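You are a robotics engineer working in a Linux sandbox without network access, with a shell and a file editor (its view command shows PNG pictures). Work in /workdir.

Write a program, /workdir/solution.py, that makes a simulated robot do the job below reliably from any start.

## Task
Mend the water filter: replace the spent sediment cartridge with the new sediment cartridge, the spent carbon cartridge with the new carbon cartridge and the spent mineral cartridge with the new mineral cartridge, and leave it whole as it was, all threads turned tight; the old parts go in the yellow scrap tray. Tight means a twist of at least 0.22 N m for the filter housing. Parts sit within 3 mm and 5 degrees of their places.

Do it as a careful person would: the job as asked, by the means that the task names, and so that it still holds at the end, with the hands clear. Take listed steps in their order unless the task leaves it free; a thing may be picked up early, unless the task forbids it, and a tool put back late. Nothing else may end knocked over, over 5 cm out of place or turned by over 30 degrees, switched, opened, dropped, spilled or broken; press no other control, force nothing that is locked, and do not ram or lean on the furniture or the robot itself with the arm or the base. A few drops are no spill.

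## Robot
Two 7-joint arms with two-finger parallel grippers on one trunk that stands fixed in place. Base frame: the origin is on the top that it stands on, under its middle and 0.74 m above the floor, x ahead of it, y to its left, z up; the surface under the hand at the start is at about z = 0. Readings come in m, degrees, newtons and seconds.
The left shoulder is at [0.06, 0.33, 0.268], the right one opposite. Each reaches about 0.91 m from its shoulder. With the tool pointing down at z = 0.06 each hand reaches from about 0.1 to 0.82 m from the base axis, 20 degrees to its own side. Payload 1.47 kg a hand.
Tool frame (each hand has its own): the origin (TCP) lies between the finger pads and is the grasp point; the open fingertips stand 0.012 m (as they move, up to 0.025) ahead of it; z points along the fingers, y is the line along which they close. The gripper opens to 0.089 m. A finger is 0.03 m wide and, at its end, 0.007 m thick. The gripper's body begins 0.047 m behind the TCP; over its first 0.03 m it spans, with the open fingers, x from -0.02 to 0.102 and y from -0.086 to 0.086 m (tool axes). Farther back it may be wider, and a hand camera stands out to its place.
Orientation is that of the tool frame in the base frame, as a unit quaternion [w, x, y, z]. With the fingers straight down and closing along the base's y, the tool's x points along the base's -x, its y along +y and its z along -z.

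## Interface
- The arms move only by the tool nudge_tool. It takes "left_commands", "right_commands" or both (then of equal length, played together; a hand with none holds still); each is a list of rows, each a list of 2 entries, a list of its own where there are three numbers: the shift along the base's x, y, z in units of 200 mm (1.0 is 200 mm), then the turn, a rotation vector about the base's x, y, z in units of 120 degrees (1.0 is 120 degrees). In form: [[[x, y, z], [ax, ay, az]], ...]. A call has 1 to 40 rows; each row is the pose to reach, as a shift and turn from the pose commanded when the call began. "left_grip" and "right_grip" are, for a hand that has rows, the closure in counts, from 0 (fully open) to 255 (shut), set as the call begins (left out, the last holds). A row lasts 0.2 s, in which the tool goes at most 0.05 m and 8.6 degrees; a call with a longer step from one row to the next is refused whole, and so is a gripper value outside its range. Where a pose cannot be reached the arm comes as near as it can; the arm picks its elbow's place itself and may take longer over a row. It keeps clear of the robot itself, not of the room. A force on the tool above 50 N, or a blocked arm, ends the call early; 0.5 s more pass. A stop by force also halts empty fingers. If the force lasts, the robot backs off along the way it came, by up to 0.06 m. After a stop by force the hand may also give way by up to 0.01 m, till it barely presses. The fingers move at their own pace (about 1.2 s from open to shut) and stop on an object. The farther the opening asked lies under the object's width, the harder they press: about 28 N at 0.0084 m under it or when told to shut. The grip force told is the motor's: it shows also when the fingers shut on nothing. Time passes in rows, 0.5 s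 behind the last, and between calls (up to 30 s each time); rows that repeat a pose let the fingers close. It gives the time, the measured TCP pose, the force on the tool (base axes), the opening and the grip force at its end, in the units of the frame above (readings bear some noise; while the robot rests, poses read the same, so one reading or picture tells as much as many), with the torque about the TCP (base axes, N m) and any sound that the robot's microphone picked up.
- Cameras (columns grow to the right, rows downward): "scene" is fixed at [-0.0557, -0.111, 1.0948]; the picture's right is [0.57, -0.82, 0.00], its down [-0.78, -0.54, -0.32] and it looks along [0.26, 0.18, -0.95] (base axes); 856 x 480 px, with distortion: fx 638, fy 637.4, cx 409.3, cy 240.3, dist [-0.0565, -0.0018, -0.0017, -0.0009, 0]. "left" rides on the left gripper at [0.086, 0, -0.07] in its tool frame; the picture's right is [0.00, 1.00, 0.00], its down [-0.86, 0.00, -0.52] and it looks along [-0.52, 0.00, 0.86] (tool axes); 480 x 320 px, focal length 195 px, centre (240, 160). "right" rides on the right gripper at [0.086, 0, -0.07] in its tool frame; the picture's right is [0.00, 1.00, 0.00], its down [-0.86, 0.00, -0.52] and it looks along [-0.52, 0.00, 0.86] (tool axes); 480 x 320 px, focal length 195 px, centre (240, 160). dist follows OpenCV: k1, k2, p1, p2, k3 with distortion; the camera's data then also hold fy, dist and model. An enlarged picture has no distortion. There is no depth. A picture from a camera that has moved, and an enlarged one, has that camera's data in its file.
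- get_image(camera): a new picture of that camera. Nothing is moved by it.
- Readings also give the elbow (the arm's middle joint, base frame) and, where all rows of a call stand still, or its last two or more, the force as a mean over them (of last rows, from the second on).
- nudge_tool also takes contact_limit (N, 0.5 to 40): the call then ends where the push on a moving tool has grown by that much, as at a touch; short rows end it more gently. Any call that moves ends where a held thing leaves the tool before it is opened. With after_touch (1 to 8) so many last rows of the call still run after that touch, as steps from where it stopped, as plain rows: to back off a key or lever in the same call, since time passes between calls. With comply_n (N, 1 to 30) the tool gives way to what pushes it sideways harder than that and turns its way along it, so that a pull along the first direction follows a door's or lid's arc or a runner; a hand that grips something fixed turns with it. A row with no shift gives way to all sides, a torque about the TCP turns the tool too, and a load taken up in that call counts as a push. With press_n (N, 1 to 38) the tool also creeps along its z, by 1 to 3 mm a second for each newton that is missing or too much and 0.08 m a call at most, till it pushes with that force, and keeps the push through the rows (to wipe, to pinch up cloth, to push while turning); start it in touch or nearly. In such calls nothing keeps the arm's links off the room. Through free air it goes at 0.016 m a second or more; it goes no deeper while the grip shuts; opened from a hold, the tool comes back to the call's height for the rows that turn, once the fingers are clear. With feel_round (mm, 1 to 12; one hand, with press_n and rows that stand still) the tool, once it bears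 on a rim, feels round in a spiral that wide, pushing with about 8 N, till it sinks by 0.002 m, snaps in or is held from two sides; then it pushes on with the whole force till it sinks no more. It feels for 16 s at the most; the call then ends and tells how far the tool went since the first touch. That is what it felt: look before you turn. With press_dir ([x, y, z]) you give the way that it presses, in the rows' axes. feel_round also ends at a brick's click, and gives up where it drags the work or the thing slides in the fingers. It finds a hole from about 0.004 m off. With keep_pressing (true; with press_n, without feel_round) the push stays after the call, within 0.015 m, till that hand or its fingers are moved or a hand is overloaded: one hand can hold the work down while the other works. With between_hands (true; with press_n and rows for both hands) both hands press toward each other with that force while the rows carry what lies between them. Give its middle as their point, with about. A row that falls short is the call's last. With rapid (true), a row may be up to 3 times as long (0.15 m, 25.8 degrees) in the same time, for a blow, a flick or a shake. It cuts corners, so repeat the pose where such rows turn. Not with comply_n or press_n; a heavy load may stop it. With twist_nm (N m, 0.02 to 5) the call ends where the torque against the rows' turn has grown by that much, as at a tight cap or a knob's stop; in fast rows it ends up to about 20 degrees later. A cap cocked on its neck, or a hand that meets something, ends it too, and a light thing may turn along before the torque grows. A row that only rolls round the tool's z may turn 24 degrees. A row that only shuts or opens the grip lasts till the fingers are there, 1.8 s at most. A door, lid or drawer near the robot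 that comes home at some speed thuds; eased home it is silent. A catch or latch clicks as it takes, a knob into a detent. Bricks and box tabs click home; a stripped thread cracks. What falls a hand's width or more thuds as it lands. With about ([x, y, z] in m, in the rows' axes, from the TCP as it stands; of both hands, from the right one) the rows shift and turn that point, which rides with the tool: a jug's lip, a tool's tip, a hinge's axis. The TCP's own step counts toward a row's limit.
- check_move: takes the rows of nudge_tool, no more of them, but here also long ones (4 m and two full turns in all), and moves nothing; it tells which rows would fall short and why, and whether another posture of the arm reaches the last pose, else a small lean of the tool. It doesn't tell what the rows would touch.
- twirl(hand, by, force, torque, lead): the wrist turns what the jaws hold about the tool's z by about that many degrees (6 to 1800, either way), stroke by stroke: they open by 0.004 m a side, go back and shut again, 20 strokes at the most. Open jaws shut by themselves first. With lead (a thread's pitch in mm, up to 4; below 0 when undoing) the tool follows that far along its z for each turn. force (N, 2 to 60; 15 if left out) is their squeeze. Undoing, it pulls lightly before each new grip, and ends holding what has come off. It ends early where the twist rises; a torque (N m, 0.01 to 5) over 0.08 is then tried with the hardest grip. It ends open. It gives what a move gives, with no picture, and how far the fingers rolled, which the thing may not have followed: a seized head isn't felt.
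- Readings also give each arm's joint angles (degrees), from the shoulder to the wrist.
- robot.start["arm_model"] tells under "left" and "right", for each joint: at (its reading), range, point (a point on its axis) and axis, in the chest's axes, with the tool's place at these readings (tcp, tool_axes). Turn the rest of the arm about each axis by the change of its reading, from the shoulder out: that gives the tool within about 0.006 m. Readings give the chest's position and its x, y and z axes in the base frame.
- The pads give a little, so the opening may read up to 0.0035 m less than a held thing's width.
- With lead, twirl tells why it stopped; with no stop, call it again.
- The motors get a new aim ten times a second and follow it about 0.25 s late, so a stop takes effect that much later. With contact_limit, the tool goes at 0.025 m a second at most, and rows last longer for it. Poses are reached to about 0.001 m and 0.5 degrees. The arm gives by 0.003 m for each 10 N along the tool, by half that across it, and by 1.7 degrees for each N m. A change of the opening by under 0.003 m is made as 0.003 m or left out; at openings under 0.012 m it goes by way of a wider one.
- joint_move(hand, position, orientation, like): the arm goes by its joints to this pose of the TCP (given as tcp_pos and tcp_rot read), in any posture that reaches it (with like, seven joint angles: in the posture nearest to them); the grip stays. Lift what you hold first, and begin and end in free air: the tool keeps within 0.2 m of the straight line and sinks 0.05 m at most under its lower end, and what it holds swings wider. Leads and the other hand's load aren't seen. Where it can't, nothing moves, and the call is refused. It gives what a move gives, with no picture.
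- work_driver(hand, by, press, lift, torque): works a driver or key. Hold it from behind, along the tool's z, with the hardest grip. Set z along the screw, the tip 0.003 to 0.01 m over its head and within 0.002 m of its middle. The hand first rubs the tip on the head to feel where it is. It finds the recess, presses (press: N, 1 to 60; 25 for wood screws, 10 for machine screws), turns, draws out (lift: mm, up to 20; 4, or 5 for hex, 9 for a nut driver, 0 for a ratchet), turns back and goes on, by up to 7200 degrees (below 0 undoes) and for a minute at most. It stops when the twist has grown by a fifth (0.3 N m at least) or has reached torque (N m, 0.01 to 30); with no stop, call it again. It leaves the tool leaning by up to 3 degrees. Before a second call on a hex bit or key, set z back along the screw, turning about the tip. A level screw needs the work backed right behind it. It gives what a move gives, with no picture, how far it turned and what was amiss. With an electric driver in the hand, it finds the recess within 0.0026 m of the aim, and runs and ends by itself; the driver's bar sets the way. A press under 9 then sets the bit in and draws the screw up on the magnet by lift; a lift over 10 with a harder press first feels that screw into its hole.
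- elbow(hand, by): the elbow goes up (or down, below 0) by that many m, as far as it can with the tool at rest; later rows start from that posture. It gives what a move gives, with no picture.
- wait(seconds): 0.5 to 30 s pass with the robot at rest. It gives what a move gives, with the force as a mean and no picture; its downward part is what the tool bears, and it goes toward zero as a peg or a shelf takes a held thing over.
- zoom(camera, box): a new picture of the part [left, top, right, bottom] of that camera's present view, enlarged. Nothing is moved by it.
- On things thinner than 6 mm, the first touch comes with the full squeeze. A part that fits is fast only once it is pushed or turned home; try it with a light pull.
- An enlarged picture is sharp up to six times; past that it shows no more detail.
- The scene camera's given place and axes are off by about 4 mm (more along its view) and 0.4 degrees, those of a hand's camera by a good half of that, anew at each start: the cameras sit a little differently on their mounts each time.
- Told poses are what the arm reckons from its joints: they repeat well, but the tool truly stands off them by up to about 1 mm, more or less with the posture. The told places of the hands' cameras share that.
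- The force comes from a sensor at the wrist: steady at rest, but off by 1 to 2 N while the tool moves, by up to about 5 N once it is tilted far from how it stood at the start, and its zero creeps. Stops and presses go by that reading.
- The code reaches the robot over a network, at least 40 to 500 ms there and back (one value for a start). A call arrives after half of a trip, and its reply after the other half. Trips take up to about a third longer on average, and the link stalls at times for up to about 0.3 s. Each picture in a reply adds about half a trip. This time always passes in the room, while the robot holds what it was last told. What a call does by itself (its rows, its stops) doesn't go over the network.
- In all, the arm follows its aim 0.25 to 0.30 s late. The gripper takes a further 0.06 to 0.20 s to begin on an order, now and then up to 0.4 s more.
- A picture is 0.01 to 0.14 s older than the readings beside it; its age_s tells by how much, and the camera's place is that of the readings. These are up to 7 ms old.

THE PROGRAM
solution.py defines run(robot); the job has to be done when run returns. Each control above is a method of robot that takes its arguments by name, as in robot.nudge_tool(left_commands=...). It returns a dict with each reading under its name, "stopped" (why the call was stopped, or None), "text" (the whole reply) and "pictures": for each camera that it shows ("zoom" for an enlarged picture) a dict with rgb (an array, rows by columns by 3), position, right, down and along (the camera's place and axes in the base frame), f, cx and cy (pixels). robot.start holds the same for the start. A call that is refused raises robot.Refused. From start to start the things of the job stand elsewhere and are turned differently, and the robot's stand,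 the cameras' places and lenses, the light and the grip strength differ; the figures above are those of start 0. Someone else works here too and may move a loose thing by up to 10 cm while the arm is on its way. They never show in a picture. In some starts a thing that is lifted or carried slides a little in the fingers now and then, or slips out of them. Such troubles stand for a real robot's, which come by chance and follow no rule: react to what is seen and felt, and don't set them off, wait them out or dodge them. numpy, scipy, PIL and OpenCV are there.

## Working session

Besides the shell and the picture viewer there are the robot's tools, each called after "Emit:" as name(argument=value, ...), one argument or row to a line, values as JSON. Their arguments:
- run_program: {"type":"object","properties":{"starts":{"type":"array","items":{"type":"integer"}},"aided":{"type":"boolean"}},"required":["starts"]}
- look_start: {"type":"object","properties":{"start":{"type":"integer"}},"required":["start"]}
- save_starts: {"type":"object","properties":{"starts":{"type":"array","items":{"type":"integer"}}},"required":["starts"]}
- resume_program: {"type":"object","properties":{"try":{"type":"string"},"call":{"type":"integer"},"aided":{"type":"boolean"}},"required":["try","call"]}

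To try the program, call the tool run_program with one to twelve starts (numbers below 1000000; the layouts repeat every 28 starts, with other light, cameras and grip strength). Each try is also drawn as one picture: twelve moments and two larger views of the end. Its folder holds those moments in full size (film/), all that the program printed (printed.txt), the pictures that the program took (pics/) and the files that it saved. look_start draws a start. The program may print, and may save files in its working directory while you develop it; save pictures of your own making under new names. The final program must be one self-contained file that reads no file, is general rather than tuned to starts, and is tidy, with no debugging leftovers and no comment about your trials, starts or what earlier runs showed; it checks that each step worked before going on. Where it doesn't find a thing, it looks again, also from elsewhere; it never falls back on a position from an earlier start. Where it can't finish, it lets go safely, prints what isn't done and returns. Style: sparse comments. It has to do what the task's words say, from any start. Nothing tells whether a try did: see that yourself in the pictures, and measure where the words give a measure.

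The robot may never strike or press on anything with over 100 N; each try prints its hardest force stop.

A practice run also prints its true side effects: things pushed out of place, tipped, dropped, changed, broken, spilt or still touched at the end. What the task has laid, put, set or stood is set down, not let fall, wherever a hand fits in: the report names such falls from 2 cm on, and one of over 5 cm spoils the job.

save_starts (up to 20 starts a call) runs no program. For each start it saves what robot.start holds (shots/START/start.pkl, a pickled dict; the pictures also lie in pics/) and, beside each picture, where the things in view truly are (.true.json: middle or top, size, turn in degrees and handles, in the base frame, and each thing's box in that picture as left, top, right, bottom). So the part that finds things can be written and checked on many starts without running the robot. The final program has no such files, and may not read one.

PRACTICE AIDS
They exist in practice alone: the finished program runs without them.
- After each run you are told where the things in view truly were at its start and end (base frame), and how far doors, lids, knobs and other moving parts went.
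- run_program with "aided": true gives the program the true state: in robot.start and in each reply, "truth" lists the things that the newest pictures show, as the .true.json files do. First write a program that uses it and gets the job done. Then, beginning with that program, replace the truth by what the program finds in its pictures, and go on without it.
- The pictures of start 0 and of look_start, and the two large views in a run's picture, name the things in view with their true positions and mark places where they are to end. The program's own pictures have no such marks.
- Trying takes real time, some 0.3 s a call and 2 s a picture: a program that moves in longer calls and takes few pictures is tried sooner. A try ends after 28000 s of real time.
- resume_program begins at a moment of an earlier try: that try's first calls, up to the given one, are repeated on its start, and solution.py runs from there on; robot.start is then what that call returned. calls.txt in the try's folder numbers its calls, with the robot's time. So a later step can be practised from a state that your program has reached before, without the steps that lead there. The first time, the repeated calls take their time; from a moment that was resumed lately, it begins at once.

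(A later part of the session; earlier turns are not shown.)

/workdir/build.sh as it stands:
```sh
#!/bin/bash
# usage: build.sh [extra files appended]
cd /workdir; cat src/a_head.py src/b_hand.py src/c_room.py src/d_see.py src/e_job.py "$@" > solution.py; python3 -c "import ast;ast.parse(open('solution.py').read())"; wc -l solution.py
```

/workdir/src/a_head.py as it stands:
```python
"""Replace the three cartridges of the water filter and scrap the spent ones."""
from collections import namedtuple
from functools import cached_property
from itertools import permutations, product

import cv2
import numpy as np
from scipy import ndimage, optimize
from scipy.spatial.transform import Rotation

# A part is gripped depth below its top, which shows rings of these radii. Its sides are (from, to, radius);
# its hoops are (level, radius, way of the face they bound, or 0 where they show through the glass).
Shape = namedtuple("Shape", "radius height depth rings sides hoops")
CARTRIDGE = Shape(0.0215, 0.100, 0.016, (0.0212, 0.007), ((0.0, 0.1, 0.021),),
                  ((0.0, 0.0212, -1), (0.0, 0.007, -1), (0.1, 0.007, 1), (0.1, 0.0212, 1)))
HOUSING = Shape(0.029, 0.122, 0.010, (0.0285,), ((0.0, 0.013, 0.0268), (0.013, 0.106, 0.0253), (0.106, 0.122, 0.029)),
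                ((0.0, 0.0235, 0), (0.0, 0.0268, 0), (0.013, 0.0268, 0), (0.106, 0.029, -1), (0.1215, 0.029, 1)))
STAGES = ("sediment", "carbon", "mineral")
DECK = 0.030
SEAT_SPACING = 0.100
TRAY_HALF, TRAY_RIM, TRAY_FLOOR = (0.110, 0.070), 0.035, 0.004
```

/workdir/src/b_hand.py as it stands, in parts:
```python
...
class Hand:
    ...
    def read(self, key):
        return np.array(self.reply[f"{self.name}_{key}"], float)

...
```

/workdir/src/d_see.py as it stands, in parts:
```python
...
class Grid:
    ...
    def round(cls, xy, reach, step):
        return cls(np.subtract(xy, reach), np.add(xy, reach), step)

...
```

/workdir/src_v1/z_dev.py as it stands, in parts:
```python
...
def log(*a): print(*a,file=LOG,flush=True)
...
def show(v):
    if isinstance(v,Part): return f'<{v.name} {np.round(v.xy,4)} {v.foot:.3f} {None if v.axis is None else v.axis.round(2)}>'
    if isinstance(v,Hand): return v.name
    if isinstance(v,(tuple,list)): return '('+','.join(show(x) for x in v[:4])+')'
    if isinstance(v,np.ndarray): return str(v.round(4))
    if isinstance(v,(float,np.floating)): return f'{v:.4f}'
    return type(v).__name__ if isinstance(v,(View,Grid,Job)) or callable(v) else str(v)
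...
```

```bash
cd /workdir && sed -n 1,360p src/e_job.py
```

```text
# ---------------------------------------------------------------- the job

# axis runs from foot to top of a part that lies, and is None where it stands.
Goal = namedtuple("Goal", "kind xy foot cost axis", defaults=(0.0, None))
TABLE_AREA = ((-0.06, -0.8), (0.68, 0.62))
STATIONS = ((0.30, 0.33, 90, 270), (0.32, 0.06, 60, 210))
SPARE_STATIONS = ((0.48, 0.18, 100, 230), (0.22, 0.14, 130, 200))
TOP_BOX, HELD_BOX = [150, 90, 330, 230], [150, 165, 330, 305]
LOOK_DROP = 0.078
CARRY_FOOT = 0.2
LOWEST_GRASP = 0.0305
THREAD_RISE, THREAD_TURN, THREAD_Z, TIGHT = 0.006, 670.0, 0.145, 0.35


class Failed(Exception):
    pass


class Lost(Exception):
    """The part is not where it should be, or no longer in the fingers."""


class Part:
    def __init__(self, name, shape, xy, foot, colour=None):
        self.name, self.shape, self.xy, self.foot, self.colour = name, shape, np.array(xy), foot, colour
        self.axis = None
        self.threaded = self.tight = self.seated = self.missing = False

    @property
    def top(self):
        if self.axis is None:
            return self.foot + self.shape.height
        return self.foot + 2 * self.shape.radius + abs(self.axis[2]) * self.shape.height / 2

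    @property
    def wide(self):
        return 2 * self.shape.radius + 0.022

    def post(self):
        half = 0.0 if self.axis is None else self.axis[:2] * (self.shape.height / 2 - 0.01)
        return Post(self.xy - half, self.xy + half, self.shape.radius, self.top)

    def stands_on(self, seat):
        return self.axis is None and dist(self.xy, seat) < 0.007


def tool_poses(hand, shape, hold, goal):
    """The poses of the tool at which a part that is held so is at the goal."""
    if goal.axis is None:
        centre = np.append(goal.xy, goal.foot + shape.height / 2)
        turns = [(hand.aim(goal.xy, 0.0, twist).yaw, 0.0) for twist in range(75, 301, 15)]
    else:
        centre = np.append(goal.xy, goal.foot + shape.radius)
        turns = [(hand.usable_yaw(goal.xy, angle_of(sign * goal.axis)), sign * lean_of(goal.axis)) for sign in (1.0, -1.0)]
    arm = [hold.offset, 0.0, hold.rise - shape.height / 2]
    return [Pose(centre + Rotation.from_euler("ZY", [yaw, lean], degrees=True).apply(arm), yaw, hold.pitch + lean)
            for yaw, lean in turns if -50.0 < hold.pitch + lean < 67.0]


def lean_of(axis):
    return np.degrees(np.arccos(axis[2]))


def lying_hold(shape, axis, sign, pitch, inset):
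    """The hold on a lying part, with the hand's camera toward its foot (sign 1) or its top (sign -1)."""
    return Hold(pitch - sign * lean_of(axis), shape.height - inset, -sign * (LOWEST_GRASP - shape.radius))


class Job:
    def __init__(self, robot):
        self.robot = robot
        self.left, self.right = self.hands = Hand(robot, "left"), Hand(robot, "right")
        self.hand = self.held = None
        self.parts, self.views, self.barred, self.blocked, self.calibrated = [], [], [], [], []

    # ------------------------------------------------------------ the room

    def use(self, hand):
        for other in self.hands:
            if other is not hand:
                other.rest()
        self.hand = hand

    def look_round(self, hand, stations):
        self.use(hand)
        views = []
        for x, y, first, second in stations:
            if hand.travel(pose(x, y * hand.side, 0.37, first * hand.side)):
                views.append(hand.look())
                hand.roll(second * hand.side, None)
                views.append(hand.look())
        if views and hand.lens.table is None:
            hand.lens.table = table_hue(views)
        self.views += views

    def survey(self):
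        for hand in reversed(self.hands):
            hand.move(at_height(hand.pose, 0.4))
        fine, self.map = Grid(*TABLE_AREA, 0.002), Grid(*TABLE_AREA, 0.005)
        for stations in (STATIONS, SPARE_STATIONS):
            for hand in self.hands:
                self.look_round(hand, stations)
            self.seats, self.tray = find_seats(self.views, fine), find_tray(self.views, self.map)
            unseen = ["the filter"] * (self.seats is None) + ["the tray"] * int(tray_score(self.views, *self.tray) < 0.5)
            if not unseen:
                self.map_fixtures()
                new = self.find_new(fine)
                unseen = [f"the new {stage} cartridge" for stage in STAGES if stage not in new]
            if not unseen:
                break
        else:
            raise Failed("cannot see " + ", ".join(unseen))
        self.new = [new[stage] for stage in STAGES]
        self.spent = [Part(f"spent {stage} cartridge", CARTRIDGE, xy, DECK) for stage, xy in zip(STAGES, self.seats)]
        self.housings = [Part(f"{stage} housing", HOUSING, xy, DECK) for stage, xy in zip(STAGES, self.seats)]
        for housing in self.housings:
            housing.threaded = True
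        self.parts = self.housings + self.spent + self.new
        self.map_clutter()

    def find_new(self, grid):
        """The new cartridges by stage; what is doubtful from afar gets a look from near."""
        new = {}
        for score, xy, colour in find_upright(self.views, grid, CARTRIDGE, 0.0)[:7]:
            if score < 0.7 and len(new) < len(STAGES):
                closer = find_upright(self.views_over(xy), Grid.round(xy, 0.05, 0.002), CARTRIDGE, 0.0)
                score, xy, colour = closer[0] if closer else (score, xy, colour)
            stage = stage_of(colour)
            if score >= 0.7 and stage and stage not in new:
                new[stage] = Part(f"new {stage} cartridge", CARTRIDGE, xy, 0.0, colour)
        return new

    def map_fixtures(self):
        first, _, last = self.seats
        row = (last - first) / dist(last, first)
        back, tap = np.array([-row[1], row[0]]), last + 0.075 * row
        self.deck = Post(first - 0.015 * row, last + 0.055 * row, 0.062, DECK)
        self.fixed = MAST + [Post(hand.column, hand.column, 0.065, 0.4) for hand in self.hands]
        self.fixed += [self.deck, Post(tap + 0.03 * back, tap - 0.045 * back, 0.006, 0.177)]
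        self.fixed += [Post(seat, seat, 0.036, DECK + 0.015) for seat in self.seats]
        # Walls may stand half a metre to the right of the filter and behind it; the forearm needs 0.16 m beside the elbow.
        self.wall, behind = min(first[1], last[1]) - 0.51, first[0] + 0.45
        self.fixed += [Post((-2.0, self.wall - 1.0), (2.0, self.wall - 1.0), 1.02, 2.0),
                       Post((behind + 1.0, -2.0), (behind + 1.0, 2.0), 1.02, 2.0)]
        self.right.side_room = max(0.02, self.right.column[1] - self.wall - 0.16)

    def map_clutter(self):
        explained = self.room_at(self.map.xy, self.posts()) < 0.03
        explained |= np.linalg.norm(self.map.xy - self.tray[0], axis=-1) < 0.11
        bare = cover_votes(self.views, self.map.at(0.0))[0]
        clutter = ndimage.binary_opening((bare < 0.3) & ~explained, iterations=2)
        inside, outside = (ndimage.distance_transform_edt(mask) * self.map.step for mask in (clutter, ~clutter))
        self.clutter_gap = outside - inside

    def posts(self, *but):
        middle, angle = self.tray
        corners = [middle + i * TRAY_HALF[0] * heading(angle) + j * TRAY_HALF[1] * heading(angle + 90.0)
                   for i, j in ((1, 1), (1, -1), (-1, -1), (-1, 1))]
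        rims = [Post(a, b, 0.004, TRAY_RIM) for a, b in zip(corners, corners[1:] + corners[:1])]
        return self.fixed + rims + [part.post() for part in self.parts if part not in but and not part.missing]

    @staticmethod
    def room_at(xy, posts):
        return np.min([beside(xy, post) for post in posts], axis=0)

    def free_room(self, xy, part):
        """How far the places are from all else; a lying part keeps room for the hand round it."""
        lying = [o.post()._replace(radius=0.1) for o in self.parts if o is not part and o.axis is not None]
        return np.minimum(self.room_at(xy, self.posts(part) + lying), self.map.value(self.clutter_gap, xy))

    def in_tray_axes(self, xy):
        middle, angle = self.tray
        return np.array([heading(angle), heading(angle + 90.0)]) @ (xy - middle)

    def tray_margin(self, xy):
        return np.min(TRAY_HALF - np.abs(self.in_tray_axes(xy)))

    def level(self, xy):
        if self.tray_margin(xy) > 0.0:
            return TRAY_FLOOR
        return DECK if beside(xy, self.deck) < -0.005 else 0.0

    def scrapped(self, part):
        flat = part.axis is None or abs(part.axis[2]) < 0.2
        return flat and self.tray_margin(part.xy) > 0.015 and part.foot < 0.02

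    # ------------------------------------------------------------ planning

    def unblocked(self, goals):
        return [goal for goal in goals if all(dist(goal.xy, xy) > 0.025 for xy in self.blocked)]

    def table_goals(self, part, near, radius):
        xy = self.map.xy[::4, ::4].reshape(-1, 2)
        xy = xy[(xy[:, 0] > 0.05) & (xy[:, 0] < 0.58) & (np.linalg.norm(xy - near, axis=1) < 0.6)]
        room = self.free_room(xy, part) - radius
        cramp = np.max([0.3 - np.linalg.norm(xy - hand.column, axis=1) for hand in self.hands], axis=0)
        cost = 0.05 * np.linalg.norm(xy - near, axis=1) + 0.3 * np.maximum(0.075 - room, 0.0) + 0.05 * np.maximum(cramp, 0.0)
        goals = []
        for i in np.argsort(cost):
            if room[i] > 0.025 and self.tray_margin(xy[i]) < 0.0 and all(dist(xy[i], g.xy) > 0.05 for g in goals):
                goals.append(Goal("table", xy[i], 0.0, cost[i]))
        return self.unblocked(goals)[:14]

    def tray_goals(self, part):
        middle, angle = self.tray
        along, across = lying_axes([angle, angle + 90.0])
        spots = [(a * along + b * across, None) for a, b in product((-0.066, 0.0, 0.066), (-0.029, 0.029))]
        if part.axis is not None:
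            spots += [(a * along, sign * axis) for a, sign, axis in product((-0.045, 0.045), (1.0, -1.0), (along, across))]
        others, goals = [other.post() for other in self.parts if other is not part], []
        for offset, axis in spots:
            body = middle + offset[:2] + np.outer((-0.04, 0.0, 0.04), np.zeros(2) if axis is None else axis[:2])
            if self.room_at(body, others).min() > part.shape.radius + 0.009:
                goals.append(Goal("tray", body[1], TRAY_FLOOR, 0.0, axis))
        return self.unblocked(goals)

    def layovers(self, part):
        """Open places where the part can be laid so that a hand can then stand it up."""
        shape, goals = part.shape, []
        stands = self.table_goals(part, part.xy, shape.radius)
        spots = self.table_goals(part, part.xy, shape.height / 2 - 0.015)
        axes = lying_axes(np.arange(0.0, 360.0, 30.0))
        for hand, pitch in product(self.hands, (45.0, 58.0)):
            hold = lying_hold(shape, axes[0], 1.0, pitch, 0.015)
            standing = self.best_place(hand, part, hold, stands)[0]
            for goal in (spot._replace(axis=axis) for spot in spots for axis in axes):
                goals.append(goal._replace(cost=-standing - self.best_place(hand, part, hold, [goal])[0]))
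        return sorted((goal for goal in goals if goal.cost < np.inf), key=lambda goal: goal.cost)[:40]

    def rate(self, hand, part, p, foot, gap):
        """How good a pose is for taking or leaving the part; minus infinity if it will not do."""
        other = min(o.radius(p.pos) for o in self.hands if o is not hand)
        strain = max(hand.strain(p), hand.strain(raised(p, CARRY_FOOT - foot)))
        barred = any(h is hand and abs(q.pitch - p.pitch) < 6 and dist(q.pos[:2], p.pos[:2]) < 0.02 and abs(q.yaw - p.yaw) < 20
                     for h, q in self.barred)
        if barred or other < 0.17 or strain == np.inf:
            return -np.inf
        points = gripper_points(p, gap)
        covered = [o for o in self.parts if part.shape is HOUSING and o.stands_on(p.pos[:2])]
        room = clearance(points, self.posts(part, *covered))
        depth = 0.01 - self.map.value(self.clutter_gap, points[:, :2])
        risk = np.max(np.where(depth > 0.0, np.minimum(0.06 + 4.0 * depth, 0.28) - points[:, 2], 0.0), initial=0.0)
        if room < 0.002 or (risk > 0.07 and part.axis is not None):
            return -np.inf
        twist = hand.side * (p.yaw - hand.bearing(p.pos))
        awkward = strain + 3e-5 * abs(twist - 180.0) + 0.15 * max(0.0, 0.34 - other) + 0.0004 * abs(p.pitch)
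        return min(room, 0.02) - 0.15 * risk - awkward

    def best_place(self, hand, part, hold, goals):
        """Score, pose and goal of the best way to have the part on one of the goals."""
        options = ((self.rate(hand, part, p, goal.foot, part.wide) - goal.cost, p, goal)
                   for goal in goals for p in tool_poses(hand, part.shape, hold, goal))
        return max(options, key=lambda option: option[0], default=(-np.inf, None, None))

    def grasps(self, hand, part):
        """Score, pose and hold of the ways to take the part."""
        shape = part.shape
        if part.axis is None:
            pitches = (0.0,) if part.threaded else (0.0, -12.0, -22.0, 15.0)
            holds = [(Hold(pitch, shape.height - shape.depth, 0.0), None) for pitch in pitches]
        else:
            tops = (part.axis,) if shape is HOUSING else (part.axis, -part.axis)
            insets = (0.02, 0.055, 0.095) if shape is HOUSING else (0.02, 0.05)
            ways = [*product((1.0,), (45.0, 58.0), (0.015, 0.03)), *product((1.0, -1.0), (-25.0, 0.0, 22.0), insets)]
            holds = [(lying_hold(shape, top, *way), top) for top in tops for way in ways]
        for hold, axis in holds:
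            score, p, _ = self.best_place(hand, part, hold, [Goal("table", part.xy, part.foot, 0.0, axis)])
            if score > -np.inf:
                yield score, p, hold

    def reachable(self, hand, p, foot):
        high = raised(p, CARRY_FOOT - foot)
        if hand.postures(high) and hand.reaches(p) and hand.reaches(high):
            return True
        self.barred.append((hand, p))
        return False

    def plan(self, part, goals):
        """The hand, grasp and hold that bring the part to one of the goals, or None."""
        for _ in range(25 if goals else 0):
            plans = []
            for hand in self.hands:
                for score, grasp, hold in self.grasps(hand, part):
                    more, place, goal = self.best_place(hand, part, hold, goals)
                    plans.append((score + more + 0.001 * hand.side, hand, grasp, hold, place, goal))
            score, hand, grasp, hold, place, goal = max(plans, key=lambda plan: plan[0], default=(-np.inf,) * 6)
            if score == -np.inf:
                break
            self.use(hand)
            if self.reachable(hand, grasp, part.foot) and self.reachable(hand, place, goal.foot):
                return hand, grasp, hold
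        return None

    def choices(self, part, goals, near, sure):
        """Lists of goals, the most wanted first. Only a part whose hold is sure goes on a seat."""
        yield [goal for goal in goals() if sure or goal.kind != "seat"]
        yield self.table_goals(part, near, part.shape.radius)
        if part.axis is not None:
            yield self.layovers(part)

    # ------------------------------------------------------------ handling

    def calibrate(self, hand):
        """Two looks at a cap from opposite sides show how the camera sits on its mount."""
        if hand in self.calibrated:
            return
        for cap in sorted((h for h in self.housings if h.threaded), key=lambda h: hand.radius(h.xy)):
            start = hand.aim(cap.xy, cap.top + LOOK_DROP, 90.0)
            if not hand.travel(start):
                continue
            first = fit_top(hand.look(TOP_BOX), cap.xy, cap.top, HOUSING, 0.016)
            hand.roll(start.yaw + 180.0 * hand.side, None)
            second = fit_top(hand.look(TOP_BOX), cap.xy, cap.top, HOUSING, 0.016)
            if min(first[0], second[0]) > 0.4:
                hand.lens.offset = turn_of(start).inv().apply([*(second[1] - first[1]) / 2, 0.0])
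                self.calibrated.append(hand)
                return
        raise Failed("cannot see the housings from near")

    def spot(self, hand, part):
        """Measures where the standing part under the hand is."""
        view = hand.look(TOP_BOX)
        score, xy = fit_top(view, part.xy, part.top, part.shape)
        if score < (0.42 if part.shape is HOUSING else 0.6):
            raise Lost(part)
        part.xy, part.colour = xy, top_face([view], xy, part.top)[0]

    def reach_round(self, hand, part, grasp):
        """Brings the open fingers round the part; False if the arm does not get over it."""
        self.calibrate(hand)
        if not hand.travel(at_height(grasp, max(HOVER, part.top + LOOK_DROP))):
            self.barred.append((hand, grasp))
            return False
        hand.move(at_height(grasp, part.top + LOOK_DROP if part.axis is None else HOVER), gap=part.wide)
        if part.axis is None:
            self.spot(hand, part)
            grasp = pose(*part.xy, grasp.pos[2], grasp.yaw, grasp.pitch)
            hand.move(at_height(grasp, part.top + 0.04))
        if hand.feel_down(grasp, 5.0) > 0.005:
            self.barred.append((hand, grasp))
            raise Lost(part)
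        return True

    def check_hold(self, hand, part):
        if hand.slipped or not -0.014 < hand.gap - 2 * part.shape.radius < 0.004:
            part.xy, self.held = hand.pose.pos[:2], None
            raise Lost(part)

    def carry(self, part, goals, near):
        """Takes the part to one of the goals, or else to a better place on the table."""
        sure = part.axis is None
        plan = next(filter(None, (self.plan(part, choice) for choice in self.choices(part, goals, near, sure))), None)
        if not plan:
            return self.make_room(part)
        hand, grasp, hold = plan
        if not self.reach_round(hand, part, at_height(grasp, THREAD_Z) if part.threaded else grasp):
            return
        if part.threaded:
            self.unscrew(hand, part)
```

```bash
cd /workdir && sed -n 361,700p src/e_job.py
```

```text
        hand.grip(0.0)
        self.check_hold(hand, part)
        self.held, high = part, grasp.pos[2] + CARRY_FOOT - part.foot
        first_top = top_height(hand.look(HELD_BOX), hand.pose, part.shape) if sure else np.nan
        for _ in range(10):
            hand.move(at_height(hand.pose, high), step=0.025)
            self.check_hold(hand, part)
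            places = (self.best_place(hand, part, hold, choice) for choice in self.choices(part, goals, near, sure))
            _, place, goal = next((option for option in places if option[0] > -np.inf), (None,) * 3)
            if place is None:
                break
            above = raised(place, CARRY_FOOT - goal.foot)
            arrived, high = hand.swing(above), above.pos[2]
            self.check_hold(hand, part)
            if not arrived:
                self.barred.append((hand, place))
                continue
            view = hand.look()
            shown = fit_hold(view, hand.pose, part.shape, hold)
            if shown != hold:
                hold, sure, first_top = shown, False, np.nan
                high += 0.02
            elif self.looks_free(view, goal):
                if self.set_down(hand, part, place, goal, first_top):
                    return self.release(hand, part, goal, sure)
                goals = list if goal.kind == "seat" else goals
        raise Failed(f"no place for the {part.name}")

    def looks_free(self, view, goal):
        if goal.kind == "seat" or abs(self.hand.pose.pitch) > 25.0 or goal.axis is not None:
            return True
        if goal.kind == "tray":
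            return not self.follow_tray([view])
        if cover_votes([view], Grid.round(goal.xy, 0.035, 0.005).at(0.0))[0].mean() > 0.6:
            return True
        self.blocked.append(goal.xy)
        return False

    def follow_tray(self, views):
        """Whether the views show the tray in a new place; what is in it goes along."""
        middle, angle = find_tray(views, Grid.round(self.tray[0], 0.28, 0.005))
        if tray_score(views, middle, angle) < max(0.3, tray_score(views, *self.tray) + 0.08):
            return False
        angle = self.tray[1] + wrap(2 * (angle - self.tray[1])) / 2
        for part in filter(self.scrapped, self.spent):
            a, b = self.in_tray_axes(part.xy)
            part.xy = middle + a * heading(angle) + b * heading(angle + 90.0)
        self.tray = middle, angle
        return True

    def set_down(self, hand, part, place, goal, first_top):
        """Lowers the part until it bears; an early touch counts only if it has slid that far in the fingers."""
        def bears():
            self.check_hold(hand, part)
            early = hand.pose.pos[2] - place.pos[2]
            if early < (0.004 if goal.kind == "seat" else 0.02):
                return True
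            return abs(first_top - top_height(hand.look(HELD_BOX), hand.pose, part.shape) - early) < 0.004

        below = raised(place, -0.008 if goal.kind == "seat" else -0.018)
        hand.move(raised(hand.pose, -0.03))
        self.check_hold(hand, part)
        hand.feel_down(below, 4.0)
        if goal.kind != "seat":
            if bears():
                return True
            self.blocked.append(goal.xy)
            return False
        self.check_hold(hand, part)
        if hand.pose.pos[2] > place.pos[2] + 0.002:
            hand.move(below, contact_limit=13.0)
        if bears():
            return True
        hand.play([hand.pose] * 5, press_n=10.0, feel_round=5.0, press_dir=[0.0, 0.0, -1.0])
        hand.pose = hand.measured()
        return bears()

    def release(self, hand, part, goal, sure):
        part.xy, part.foot, part.axis = goal.xy, goal.foot, goal.axis
        hand.grip(part.wide)
        self.held = None
        hand.move(at_height(hand.pose, part.top + LOOK_DROP))
        if not sure:
            raise Lost(part)
        self.spot(hand, part)
        part.seated = goal.kind == "seat" and dist(part.xy, goal.xy) < 0.005

    def make_room(self, part):
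        """Moves a loose neighbour away from a lying part that no hand can take, or else rolls it into the open."""
        if part.axis is None:
            raise Failed(f"no way to take the {part.name}")
        for other in sorted(self.parts, key=lambda o: dist(o.xy, part.xy)):
            loose = other.axis is None and other.foot == 0.0 and beside(other.xy, part.post()) < 0.085
            if loose and self.plan(other, self.table_goals(other, other.xy, other.shape.radius)):
                return self.carry(other, list, other.xy)
        self.roll_clear(part)

    def roll_clear(self, part):
        radius, options = part.shape.radius, []
        for sign in (1.0, -1.0):
            way = sign * heading(angle_of(part.axis) + 90.0)
            path = part.xy + np.outer(np.arange(0.0, 0.081, 0.02), way)
            room = self.free_room(path, part)
            for hand, back, along, turn, pitch in product(self.hands, (0.5 * radius, radius + 0.01), (-0.02, 0.0, 0.02),
                                                          range(0, 360, 45), (-20.0, 0.0, 25.0, 45.0)):
                xy = part.xy - back * way + along * part.axis[:2]
                tips = pose(*xy, part.top - 0.004, hand.usable_yaw(xy, angle_of(way) + turn), pitch)
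                start = tips._replace(pos=tips.pos - turn_of(tips).apply([0.0, 0.0, 0.025]))
                end = start._replace(pos=start.pos + np.append(path[-1] - path[0], 0.0))
                score = min(self.rate(hand, part, p, part.foot, 0.0) for p in (start, end))
                if score > -np.inf and room[1:].min() > room[0] - 0.005:
                    options.append((score + room[-1] + 0.3 * back - 0.2 * abs(along), hand, start, end))
        for _, hand, start, end in sorted(options, key=lambda option: -option[0])[:20]:
            self.use(hand)
            if self.reachable(hand, start, part.foot) and hand.travel(at_height(start, HOVER)):
                hand.grip(0.0)
                hand.feel_down(raised(start, 0.016 - 2 * radius), 4.0)
                hand.move(at_height(end, hand.pose.pos[2]), contact_limit=12.0)
                hand.move(at_height(hand.pose, HOVER))
                self.barred.append((hand, start))
                raise Lost(part)
        raise Failed(f"no way to take the {part.name}")

    # ------------------------------------------------------------ threads

    @staticmethod
    def stroke(hand):
        return sorted(hand.aim(hand.pose.pos, 0.0, twist).yaw for twist in (55.0, 305.0))

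    def unscrew(self, hand, housing):
        i = self.housings.index(housing)
        if self.spent[i].stands_on(self.seats[i]):
            self.seats[i] = self.spent[i].xy = housing.xy
        low, high = self.stroke(hand)
        for count in range(1, 8):
            hand.roll(low, 0.068)
            hand.roll(high, 0.0)
            self.check_hold(hand, housing)
            if count * (high - low) > THREAD_TURN:
                rest, load = hand.pose, hand.read("wrist_force")[2]
                hand.play([raised(rest, 0.005)] * 2)
                self.check_hold(hand, housing)
                if hand.measured().pos[2] > rest.pos[2] + 0.0035 and hand.read("wrist_force")[2] > load - 3.5:
                    housing.threaded = False
                    return
                hand.play([rest])
        raise Failed(f"the {housing.name} does not come off")

    def screw(self, housing, seat):
        hand = min(self.hands, key=lambda h: h.strain(h.aim(seat, THREAD_Z, 180.0)) + 0.02 * h.radius(seat) - 0.003 * (h is self.hand))
        self.use(hand)
        grasp = hand.aim(seat, THREAD_Z + THREAD_RISE / 2, 180.0 + 125.0 * hand.side)
        if not self.reach_round(hand, housing, grasp):
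            return
        low, high = self.stroke(hand)
        zero, turned, twist = hand.read("ft_torque")[2], 0.0, 0.0
        housing.threaded = True
        for _ in range(60):
            if hand.pose.yaw < low + 25.0:
                hand.roll(high, 0.068)
            start = hand.pose.yaw
            if turned < 30.0:
                hand.roll(start - 45.0, 0.0, step=8.0, twist_nm=0.3)
            elif turned < THREAD_TURN - 10.0 and twist < 0.15:
                hand.roll(max(low, start - THREAD_TURN + turned), 0.0, twist_nm=0.3)
            else:
                hand.roll(start - np.clip((TIGHT + 0.07 - twist) / 0.025, 1.5, 15.0), 0.0, step=4.0)
            self.check_hold(hand, housing)
            turned, twist = turned + start - hand.pose.yaw, hand.read("ft_torque")[2] - zero
            if twist > TIGHT or turned > 2 * THREAD_TURN:
                break
        housing.foot = DECK
        hand.grip(housing.wide)
        hand.move(at_height(hand.pose, housing.top + LOOK_DROP))
        self.spot(hand, housing)
        housing.tight = twist > TIGHT and dist(housing.xy, seat) < 0.004 and turned > 0.5 * THREAD_TURN

    # ------------------------------------------------------------ finding things again

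    def go_over(self, xy, z, twist):
        """Brings the better placed hand as near over the place as it comes with ease; False if it does not."""
        hand = min(self.hands, key=lambda h: h.radius(xy) - 0.5 * min(h.side_room, 0.3) - 0.05 * (h is self.hand))
        self.use(hand)
        for least in (0.3, 0.38, 0.46):
            over = hand.column + np.clip(hand.radius(xy), least, 0.52) * heading(hand.bearing(xy))
            goal = hand.aim(np.maximum(over, (0.14, self.wall + 0.17)), z, twist)
            if hand.strain(goal) < np.inf and hand.travel(goal):
                return True
        return False

    def views_over(self, xy):
        views = []
        if self.go_over(xy, 0.33, 80.0):
            for twist in (80.0, 180.0, 280.0):
                self.hand.roll(self.hand.aim(self.hand.pose.pos, 0.0, twist).yaw, FULL_GAP)
                views.append(self.hand.look())
        return views

    def study(self, shape, xy, foot, axis):
        """Looks at a lying part from beyond both of its ends; its place, level and axis, or None if it is none."""
        centre, views = np.append(xy, foot + shape.radius), []
        for sign in (1.0, -1.0):
            if self.go_over(xy + sign * 0.12 * heading(angle_of(axis)), 0.28, 180.0):
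                hand = self.hand
                twist = hand.side * (angle_of(xy - hand.pose.pos[:2]) - hand.bearing(hand.pose.pos)) % 360.0
                hand.roll(hand.aim(hand.pose.pos, 0.0, np.clip(twist, 35.0, 325.0)).yaw, FULL_GAP)
                u, v = np.clip(hand.look().project(centre)[0], (90, 60), (390, 260)).astype(int).tolist()
                views.append(hand.look([u - 90, v - 60, u + 90, v + 60]))
        score, centre, axis = fit_lying(views, centre, axis, shape) if views else (0.0, centre, axis)
        if score < 0.33:
            return None
        xy, foot = centre[:2], centre[2] - shape.radius
        if abs(axis[2]) < 0.12 and foot < self.level(xy) + 0.007:
            foot, axis = self.level(xy), lying_axes([angle_of(axis)])[0]
        return xy, foot, axis

    def covered(self, part):
        return part.shape is CARTRIDGE and any(h.stands_on(part.xy) and not h.missing for h in self.housings)

    def candidates(self, views, near, part):
        """Score, place, level and axis of whatever in the views could be this part, best first."""
        shape, found = part.shape, []
        twins = [o for o in self.parts if o is not part and o.shape is shape and not o.missing]

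        def consider(score, xy, foot, axis, colour):
            if all(beside(xy, o.post()) > 0.0 for o in twins) and self.map.value(self.clutter_gap, xy)[0] > -0.02:
                found.append((score - unlike(colour, part.colour) * (shape is CARTRIDGE), xy, foot, axis))

        for level in (0.0, DECK + THREAD_RISE * (shape is HOUSING)):
            for score, xy, colour in find_upright(views, Grid.round(near, 0.26, 0.002), shape, level):
                if score > 0.6 and (self.level(xy) == DECK) == (level > 0.0):
                    consider(score, xy, max(level, self.level(xy)), None, colour)
        if all(score < 0.95 for score, *_ in found):
            places, posts = Grid.round(near, 0.26, 0.004).xy.reshape(-1, 2), self.posts(part)
            places = np.array([[*xy, self.level(xy)] for xy in places[self.map.value(self.clutter_gap, places) > -0.015]])
            for score, centre, axis, colour in find_lying(views, self.views, places, shape):
                core = centre + np.outer(np.linspace(-0.025, 0.025, 5), axis)
                if score > 0.4 and clearance(core, posts) > shape.radius - 0.015:
                    consider(score, centre[:2], centre[2] - shape.radius, axis, colour)
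        return sorted((c for c in found if c[0] > 0.4), key=lambda c: -c[0])

    def search(self, part, views):
        """Looks for the part round its last place, and then over the whole table."""
        others = np.array(list(product((0.2, 0.42), np.arange(self.wall + 0.2, 0.55, 0.22))))
        for i, near in enumerate([part.xy, *sorted(others, key=lambda xy: dist(xy, part.xy))]):
            views = self.views_over(near) if i else views
            for _, xy, foot, axis in self.candidates(views, near, part)[:3] if views else []:
                place = (xy, foot, None) if axis is None else self.study(part.shape, xy, foot, axis)
                if place:
                    (part.xy, part.foot, part.axis), part.missing = place, False
                    return
        if part not in self.spent:
            raise Failed(f"cannot find the {part.name}")

    def recover(self, lost):
        """Clears the hand, finds the part again and checks that a cartridge on its open seat still stands."""
        hand = self.hand
        hand.play([hand.pose], gap=lost.wide)
        hand.move(at_height(hand.pose, max(HOVER, hand.pose.pos[2])), step=0.02)
        self.robot.wait(seconds=2.0)
        if lost.threaded:
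            return
        lost.missing, lost.seated, self.blocked = True, False, []
        views = self.views_over(lost.xy)
        if views:
            self.follow_tray(views)
        self.search(lost, views)
        for part in self.new:
            if part.seated and not self.covered(part):
                found = find_upright(self.views_over(part.xy), Grid.round(part.xy, 0.05, 0.002), CARTRIDGE, DECK)
                part.seated = any(score > 0.6 and dist(xy, part.xy) < 0.007 for score, xy, _ in found)

    # ------------------------------------------------------------ the steps

    def step(self, i):
        """Does the next thing that this stage needs; False once it needs nothing."""
        housing, spent, new, seat = self.housings[i], self.spent[i], self.new[i], self.seats[i]
        closed = housing.stands_on(seat)
        if closed and not new.seated:
            self.carry(housing, list, seat)
        elif not (spent.missing or self.scrapped(spent)):
            self.carry(spent, lambda: self.tray_goals(spent), self.tray[0])
        elif not new.seated:
            self.carry(new, lambda: [Goal("seat", seat, DECK)], seat)
        elif not closed or (housing.threaded and not housing.tight):
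            self.carry(housing, lambda: [Goal("seat", seat, DECK + THREAD_RISE)], seat)
        elif not housing.tight:
            self.screw(housing, seat)
        else:
            return False
        return True

    def mend(self, i):
        for _ in range(36):
            try:
                if not self.step(i):
                    return
            except Lost as lost:
                self.recover(*lost.args)
        raise Failed(f"the {STAGES[i]} stage keeps going wrong")

    def let_go(self):
        if self.held is not None:
            self.hand.feel_down(at_height(self.hand.pose, 0.03), 4.0)
            self.hand.grip(self.held.wide)
        for hand in self.hands:
            hand.rest()

    def undone(self):
        if not self.parts:
            return ["no cartridge is replaced"]
        return ([f"the {part.name} is not in the tray" for part in self.spent if part.missing or not self.scrapped(part)]
                + [f"the {part.name} is not in its place" for part in self.new if not part.seated]
                + [f"the {part.name} is not tightened on a new cartridge" for part in self.housings if not part.tight])


def run(robot):
    job = Job(robot)
    try:
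        job.survey()
        for i in range(len(STAGES)):
            job.mend(i)
    except (Failed, robot.Refused) as reason:
        print("Stopped:", reason)
    job.let_go()
    print("Not done: " + "; ".join(job.undone()) if job.undone() else "The filter is mended.")
```

```bash
cd /workdir && cat src/z_dev.py src/z_drop.py; cat t32.py; cat t22.py; cat t21.py
```

```text
# ================= DEV
import pickle, traceback, time
LOG=open('log.txt','w')
def log(*a): print(*a,file=LOG,flush=True)
class Spy:
    def __init__(s,robot):
        s.r=robot; s.shots=[]; s.job=None; s.elbow=0; s.count=0; s.tag=''; s.t=0; s.drops=[]
    def __getattr__(s,k):
        if k in('nudge_tool','joint_move'): return lambda **kw: s.move(k,kw)
        if k in('get_image','zoom'): return lambda **kw: s.shot(k,kw)
        return getattr(s.r,k)
    def shot(s,k,kw):
        r=getattr(s.r,k)(**kw); p=dict(list(r['pictures'].values())[0]); h=getattr(s.job,kw['camera'])
        tag='/'.join(f.name for f in traceback.extract_stack()[-7:-3] if f.name not in('run','mend','_run','look','wrapped'))
        p.update(hand=h.name,tag=tag,pose=tuple(h.pose),gap=h.gap,truth=r.get('truth',[]),offset=h.lens.offset.copy(),table=h.lens.table,time=s.t); s.shots.append(p)
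        log('  shot',len(s.shots)-1,tag); return r
    def move(s,f,kw):
        h=kw.get('hand') or ('left' if 'left_commands' in kw else 'right')
        try: r=getattr(s.r,f)(**kw)
        except s.r.Refused as e: log('REFUSED',f,h,np.round(kw.get('position',0),3),np.round(kw.get('like',0)),e); raise
        s.elbow=min(s.elbow,r['right_elbow'][1]); s.t=r['time_s']
        extra=[l for l in r['text'].split('\n') if not l.startswith(('left','right','time_s','chest','head pan','hand'))]
        log(f"  {r['time_s']} {h[0]} n={len(kw.get(h+'_commands',[]))} p={r[h+'_tcp_pos']} F={r[h+'_wrist_force']} Tz={r[h+'_ft_torque'][2]} g={r[h+'_finger_gap']} el={r[h+'_elbow'][1]} q={np.round(r[h+'_joint angles']).astype(int)}",{k:v for k,v in kw.items() if 'comm' not in k and f=='nudge_tool'} or '',r['stopped'] or '',' | '.join(extra)[:200])
        if r['stopped'] and ('left the tool' in r['stopped'] or 'blocked' in r['stopped']): print('EVENT',r['time_s'],h,r['stopped'][:70])
        return hook(s,f,h,kw,r)
def hook(s,f,h,kw,r): return r
def show(v):
    if isinstance(v,Part): return f'<{v.name} {np.round(v.xy,4)} {v.foot:.3f} {None if v.axis is None else v.axis.round(2)}>'
    if isinstance(v,Hand): return v.name
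    if isinstance(v,(tuple,list)): return '('+','.join(show(x) for x in v[:4])+')'
    if isinstance(v,np.ndarray): return str(v.round(4))
    if isinstance(v,(float,np.floating)): return f'{v:.4f}'
    return type(v).__name__ if isinstance(v,(View,Grid,Job)) or callable(v) else str(v)
def trace(owner,name):
    f=owner[name] if isinstance(owner,dict) else getattr(owner,name)
    def wrapped(*a,**k):
        t=time.process_time()
        try: out=f(*a,**k)
        except Exception as e: log(name.upper(),show(a[1:]),'raised',repr(e)[:60]); raise
        log(name.upper(),show(a[1:]),'->',show(out),f'{time.process_time()-t:.1f}s'); return out
    owner.__setitem__(name,wrapped) if isinstance(owner,dict) else setattr(owner,name,wrapped)
for n in 'plan spot looks_free set_down release unscrew screw candidates search recover calibrate'.split(): trace(Job,n)
for n in 'fit_top top_height find_tray find_seats'.split(): trace(globals(),n)
trace(Hand,'feel_down')
_run=run; _init=Job.__init__
def run(robot):
    spy=Spy(robot)
    def init(self,r): spy.job=self; _init(self,r)
    Job.__init__=init
    try: _run(spy)
    except Exception: print(traceback.format_exc()[-900:])
    finally:
        print('elbow',spy.elbow,'time',spy.t); pickle.dump(spy.shots,open('shots.pkl','wb'))

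# ---- practice: let things fall on purpose, and spoil remembered places
RNG=None; STATE={'n':0,'armed':False,'drops':0}
P_DROP,P_MOVE,T_MAX=0.8,0.15,750
_swing=Hand.swing; _carry=Job.carry
def swing(self,goal):
    global RNG
    job=self.robot.job
    if job.held is not None and STATE['armed'] and self is job.hand:
        STATE['armed']=False; part=job.held
        f=RNG.uniform(0,1); a=self.pose
        mid=Pose(a.pos+(goal.pos-a.pos)*f,a.yaw+(goal.yaw-a.yaw)*f,a.pitch)
        if _swing(self,mid):
            d=(goal.pos-a.pos); d=d/np.linalg.norm(d)*RNG.choice([0,0.005,0.012,0.025])
            rows=[Pose(mid.pos+d*k,mid.yaw,mid.pitch) for k in (1,2,3,4)]
            self.play(rows,gap=part.wide); self.play([self.pose],gap=0.0)
            self.reply=dict(self.reply,stopped='the held thing left the tool'); STATE['drops']+=1
            log('DROPPED',part.name,mid.pos.round(3)); return False
    return _swing(self,goal)
def carry(self,part,goals,near):
    global RNG
    if RNG is None: RNG=np.random.default_rng(int(1e4*abs(self.robot.start['right_tcp_pos'][0]))+SEED)
    if self.robot.t>T_MAX: raise Failed('time')
    STATE['armed']=part.axis is None and RNG.random()<P_DROP and STATE.get('last') is not part
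    if STATE['armed']: STATE['last']=part
    if part.axis is None and part.foot==0 and RNG.random()<P_MOVE:
        part.xy=part.xy+RNG.uniform(0.02,0.1)*heading(RNG.uniform(0,360)); log('SPOILT',part.name)
    return _carry(self,part,goals,near)
_search=Job.search; _cand=Job.candidates; CASES=[]; CHEAT=True
def true_of(self,part,n):
    T=[t for s in self.robot.shots[-n:] for t in s['truth'] if 'centre' in t and (t['name']==part.name or 'housing' in t['name'] and 'housing' in part.name)]
    T=[t for t in T if not any(o is not part and o.shape is part.shape and dist(t['centre'][:2],o.xy)<0.01 and t['tilt']<3 for o in self.parts)]
    return T[-1] if T else None
def cand(self,views,grid,part):
    F=_cand(self,views,grid,part); t=true_of(self,part,len(views)); n=len(self.robot.shots)
    CASES.append(dict(shots=list(range(n-len(views),n)),part=self.parts.index(part),parts=[dict(vars(p),shape=p.shape is HOUSING) for p in self.parts],seats=list(self.seats),tray=tuple(self.tray),truth=t,low=grid.low,high=grid.xy[-1,-1]))
    pickle.dump(CASES,open('cases.pkl','wb'))
    ok=bool(t and F and F[0][0]>0.5 and dist(F[0][1],t['centre'][:2])<0.012 and (F[0][3] is None)==(t['tilt']<20))
    print('S',round(self.robot.t),part.name[:11],t and (t['centre'],t['tilt']),'ok' if ok else 'BAD',end='; ')
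    if ok or not CHEAT: return F
    if not t: return []
    c=np.array(t['centre'])
    if t['tilt']<20: return [(1.0,c[:2],c[2]-part.shape.height/2,None)]
    sc,c,a=max((fit_lying(views,c,a,part.shape) for a in lying_axes(np.arange(0,180,15))),key=lambda f:f[0]-20*dist(f[1],c))
    return [(1.0,c[:2],c[2]-part.shape.radius,a)]
Hand.swing=swing; Job.carry=carry; Job.candidates=cand; SEED=0
trace(Job,'study'); trace(globals(),'end_tint')
from t22 import *
from t30 import survey_views
START=pickle.load(open(sorted(glob.glob('shots/*/start.pkl'))[0],'rb'))
class R:
    start=START
    class Refused(Exception): pass
    def check_move(s,**k): return {'text':''}
def job_for(run):
    V=survey_views(run); j=Job(R()); j.look_round=lambda h,st: j.views.extend(V if h is j.left and st is STATIONS else [])
    for h in j.hands: h.move=lambda *a,**k:True; h.rest=lambda:None
    j.views_over=lambda xy:[]
    j.survey(); return j
def load(j,c):
    for p,d in zip(j.parts,c['parts']):
        for k,v in d.items():
            if k not in('shape','top','wide'): setattr(p,k,v)
    j.seats=c['seats']; j.tray=c['tray']; return j.parts[c['part']]
if __name__=='__main__':
  J={}
  for run,k,c,S in cases(sys.argv[1]):
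    if len(c['shots'])>3: continue
    if run not in J: J[run]=job_for(run)
    j=J[run]; part=load(j,c); V=[mk2(S[i]) for i in c['shots']]; t=c['truth']; t0=time.time()
    F=j.candidates(V,(c['low']+c['high'])/2,part)
    good=lambda f:t and dist(f[1],t['centre'][:2])<0.012 and (f[3] is None)==(abs(t['tilt']-90)>70)
    g=max([f[0] for f in F if good(f)],default=-1); b=max([f for f in F if not good(f) and not (t and dist(f[1],t['centre'][:2])<0.03 and f[3] is not None and t['tilt']>20)],key=lambda f:f[0],default=(-1,np.zeros(2),0,None))
    if not t or t['tilt']%180==0: continue
    print(run[14:],k,part.name[:12],t and t['tilt'],f'{g:.2f} / {b[0]:.2f}',b[1].round(2),'' if g>max(b[0],0.4) else 'BAD',f'{time.time()-t0:.0f}s',end=' ')
    G=[f for f in F if good(f)]
    if G:
        _,part.xy,part.foot,part.axis=G[0]; part.missing=False
        if abs(part.axis[2])<0.15: part.foot=j.level(part.xy); part.axis=lying_axes([angle_of(part.axis)])[0]
        t0=time.time(); goals=(lambda:j.tray_goals(part)) if part in j.spent else list; j.barred=[]
        for r,ch in enumerate(j.choices(part,goals,part.xy,False)):
            pl=j.plan(part,ch)
            if pl: print('rank',r,pl[0].name,'pitch',round(pl[1].pitch),np.round(pl[2],3),end=' '); break
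        else:
            j.carry=lambda o,*a:print('move',o.name,end=' ')
            for h in j.hands: h.travel=lambda p,h=h:print('roll',h.name,p.pos.round(2),round(p.pitch),end=' ') or 1/0
            try: j.make_room(part)
            except Exception as e: print(repr(e)[:20],end=' ')
        print(f'{time.time()-t0:.0f}s',end='')
    print()
from t9 import *
import sys
def cases(pat='runs/019_start*'):
    for run in sorted(glob.glob(pat)):
        try: C=pickle.load(open(run+'/cases.pkl','rb'))
        except Exception: continue
        S=shots(run)
        for k,c in enumerate(C): yield run,k,c,S
if __name__=='__main__':
  ims=[];lab=[]
  for run,k,c,S in cases(sys.argv[1]):
    t=c['truth']; n=c['parts'][c['part']]['name']
    print(run[9:],k,n[:12],t and (t['centre'],t['tilt']),len(c['shots']),end=' | ')
    if t and t['tilt']>20 and t['tilt']<160:
        V=[mk2(S[i]) for i in c['shots']]; cen=np.array(t['centre'])
        g=Grid.round(cen[:2],0.15,0.0012)
        v=max(V,key=lambda v:v.project(g.at(cen[2]))[1].mean()+v.project(cen[None])[1].mean())
        ims.append(v.sample(v.rgb,g.at(cen[2]))[0][::-1,::-1].copy()); lab.append(f'{run[14:]}/{k} {n[:9]} {t["tilt"]}')
  sheet(ims,'pics/a.png',6,None,lab)
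from t9 import *
import sys
S=shots('runs/'+sys.argv[1]); ix=[int(a) for a in sys.argv[2:]]
sheet([S[i]['rgb'] for i in ix],'pics/a.png',3,420,ix)
```

```bash
cd /workdir && python3 - <<'E'
s=open('src/z_dev.py').read()
s=s.replace("'plan spot looks_free set_down release unscrew screw candidates search recover calibrate'","'plan spot looks_free set_down release unscrew screw candidates search recover calibrate study make_room roll_clear find_new follow_tray'")
s=s.replace("'fit_top top_height find_tray find_seats'","'fit_top top_height find_tray find_seats fit_hold fit_lying'")
s=s.replace("log(name.upper(),show(a[1:]),'->',show(out),f'{time.process_time()-t:.1f}s'); return out","log(name.upper(),show(a[1:]),'->',show(out),f'{time.process_time()-t:.1f}s')\n        if name=='fit_hold' and out!=a[3]: print('EVENT hold',np.round(out,3))\n        return out")
s=s.replace("'fit_top top_height find_tray find_seats fit_hold fit_lying'","'fit_top top_height find_tray find_seats fit_hold'")
open('src/z_dev.py','w').write(s)
E
./build.sh src/z_dev.py; ls runs | tail -15
```

```text
1343 solution.py
019_start4
019_start6
019_start7
020_start100
020_start101
020_start102
020_start103
020_start104
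020_start105
020_start106
020_start107
020_start108
020_start109
020_start110
020_start111
```

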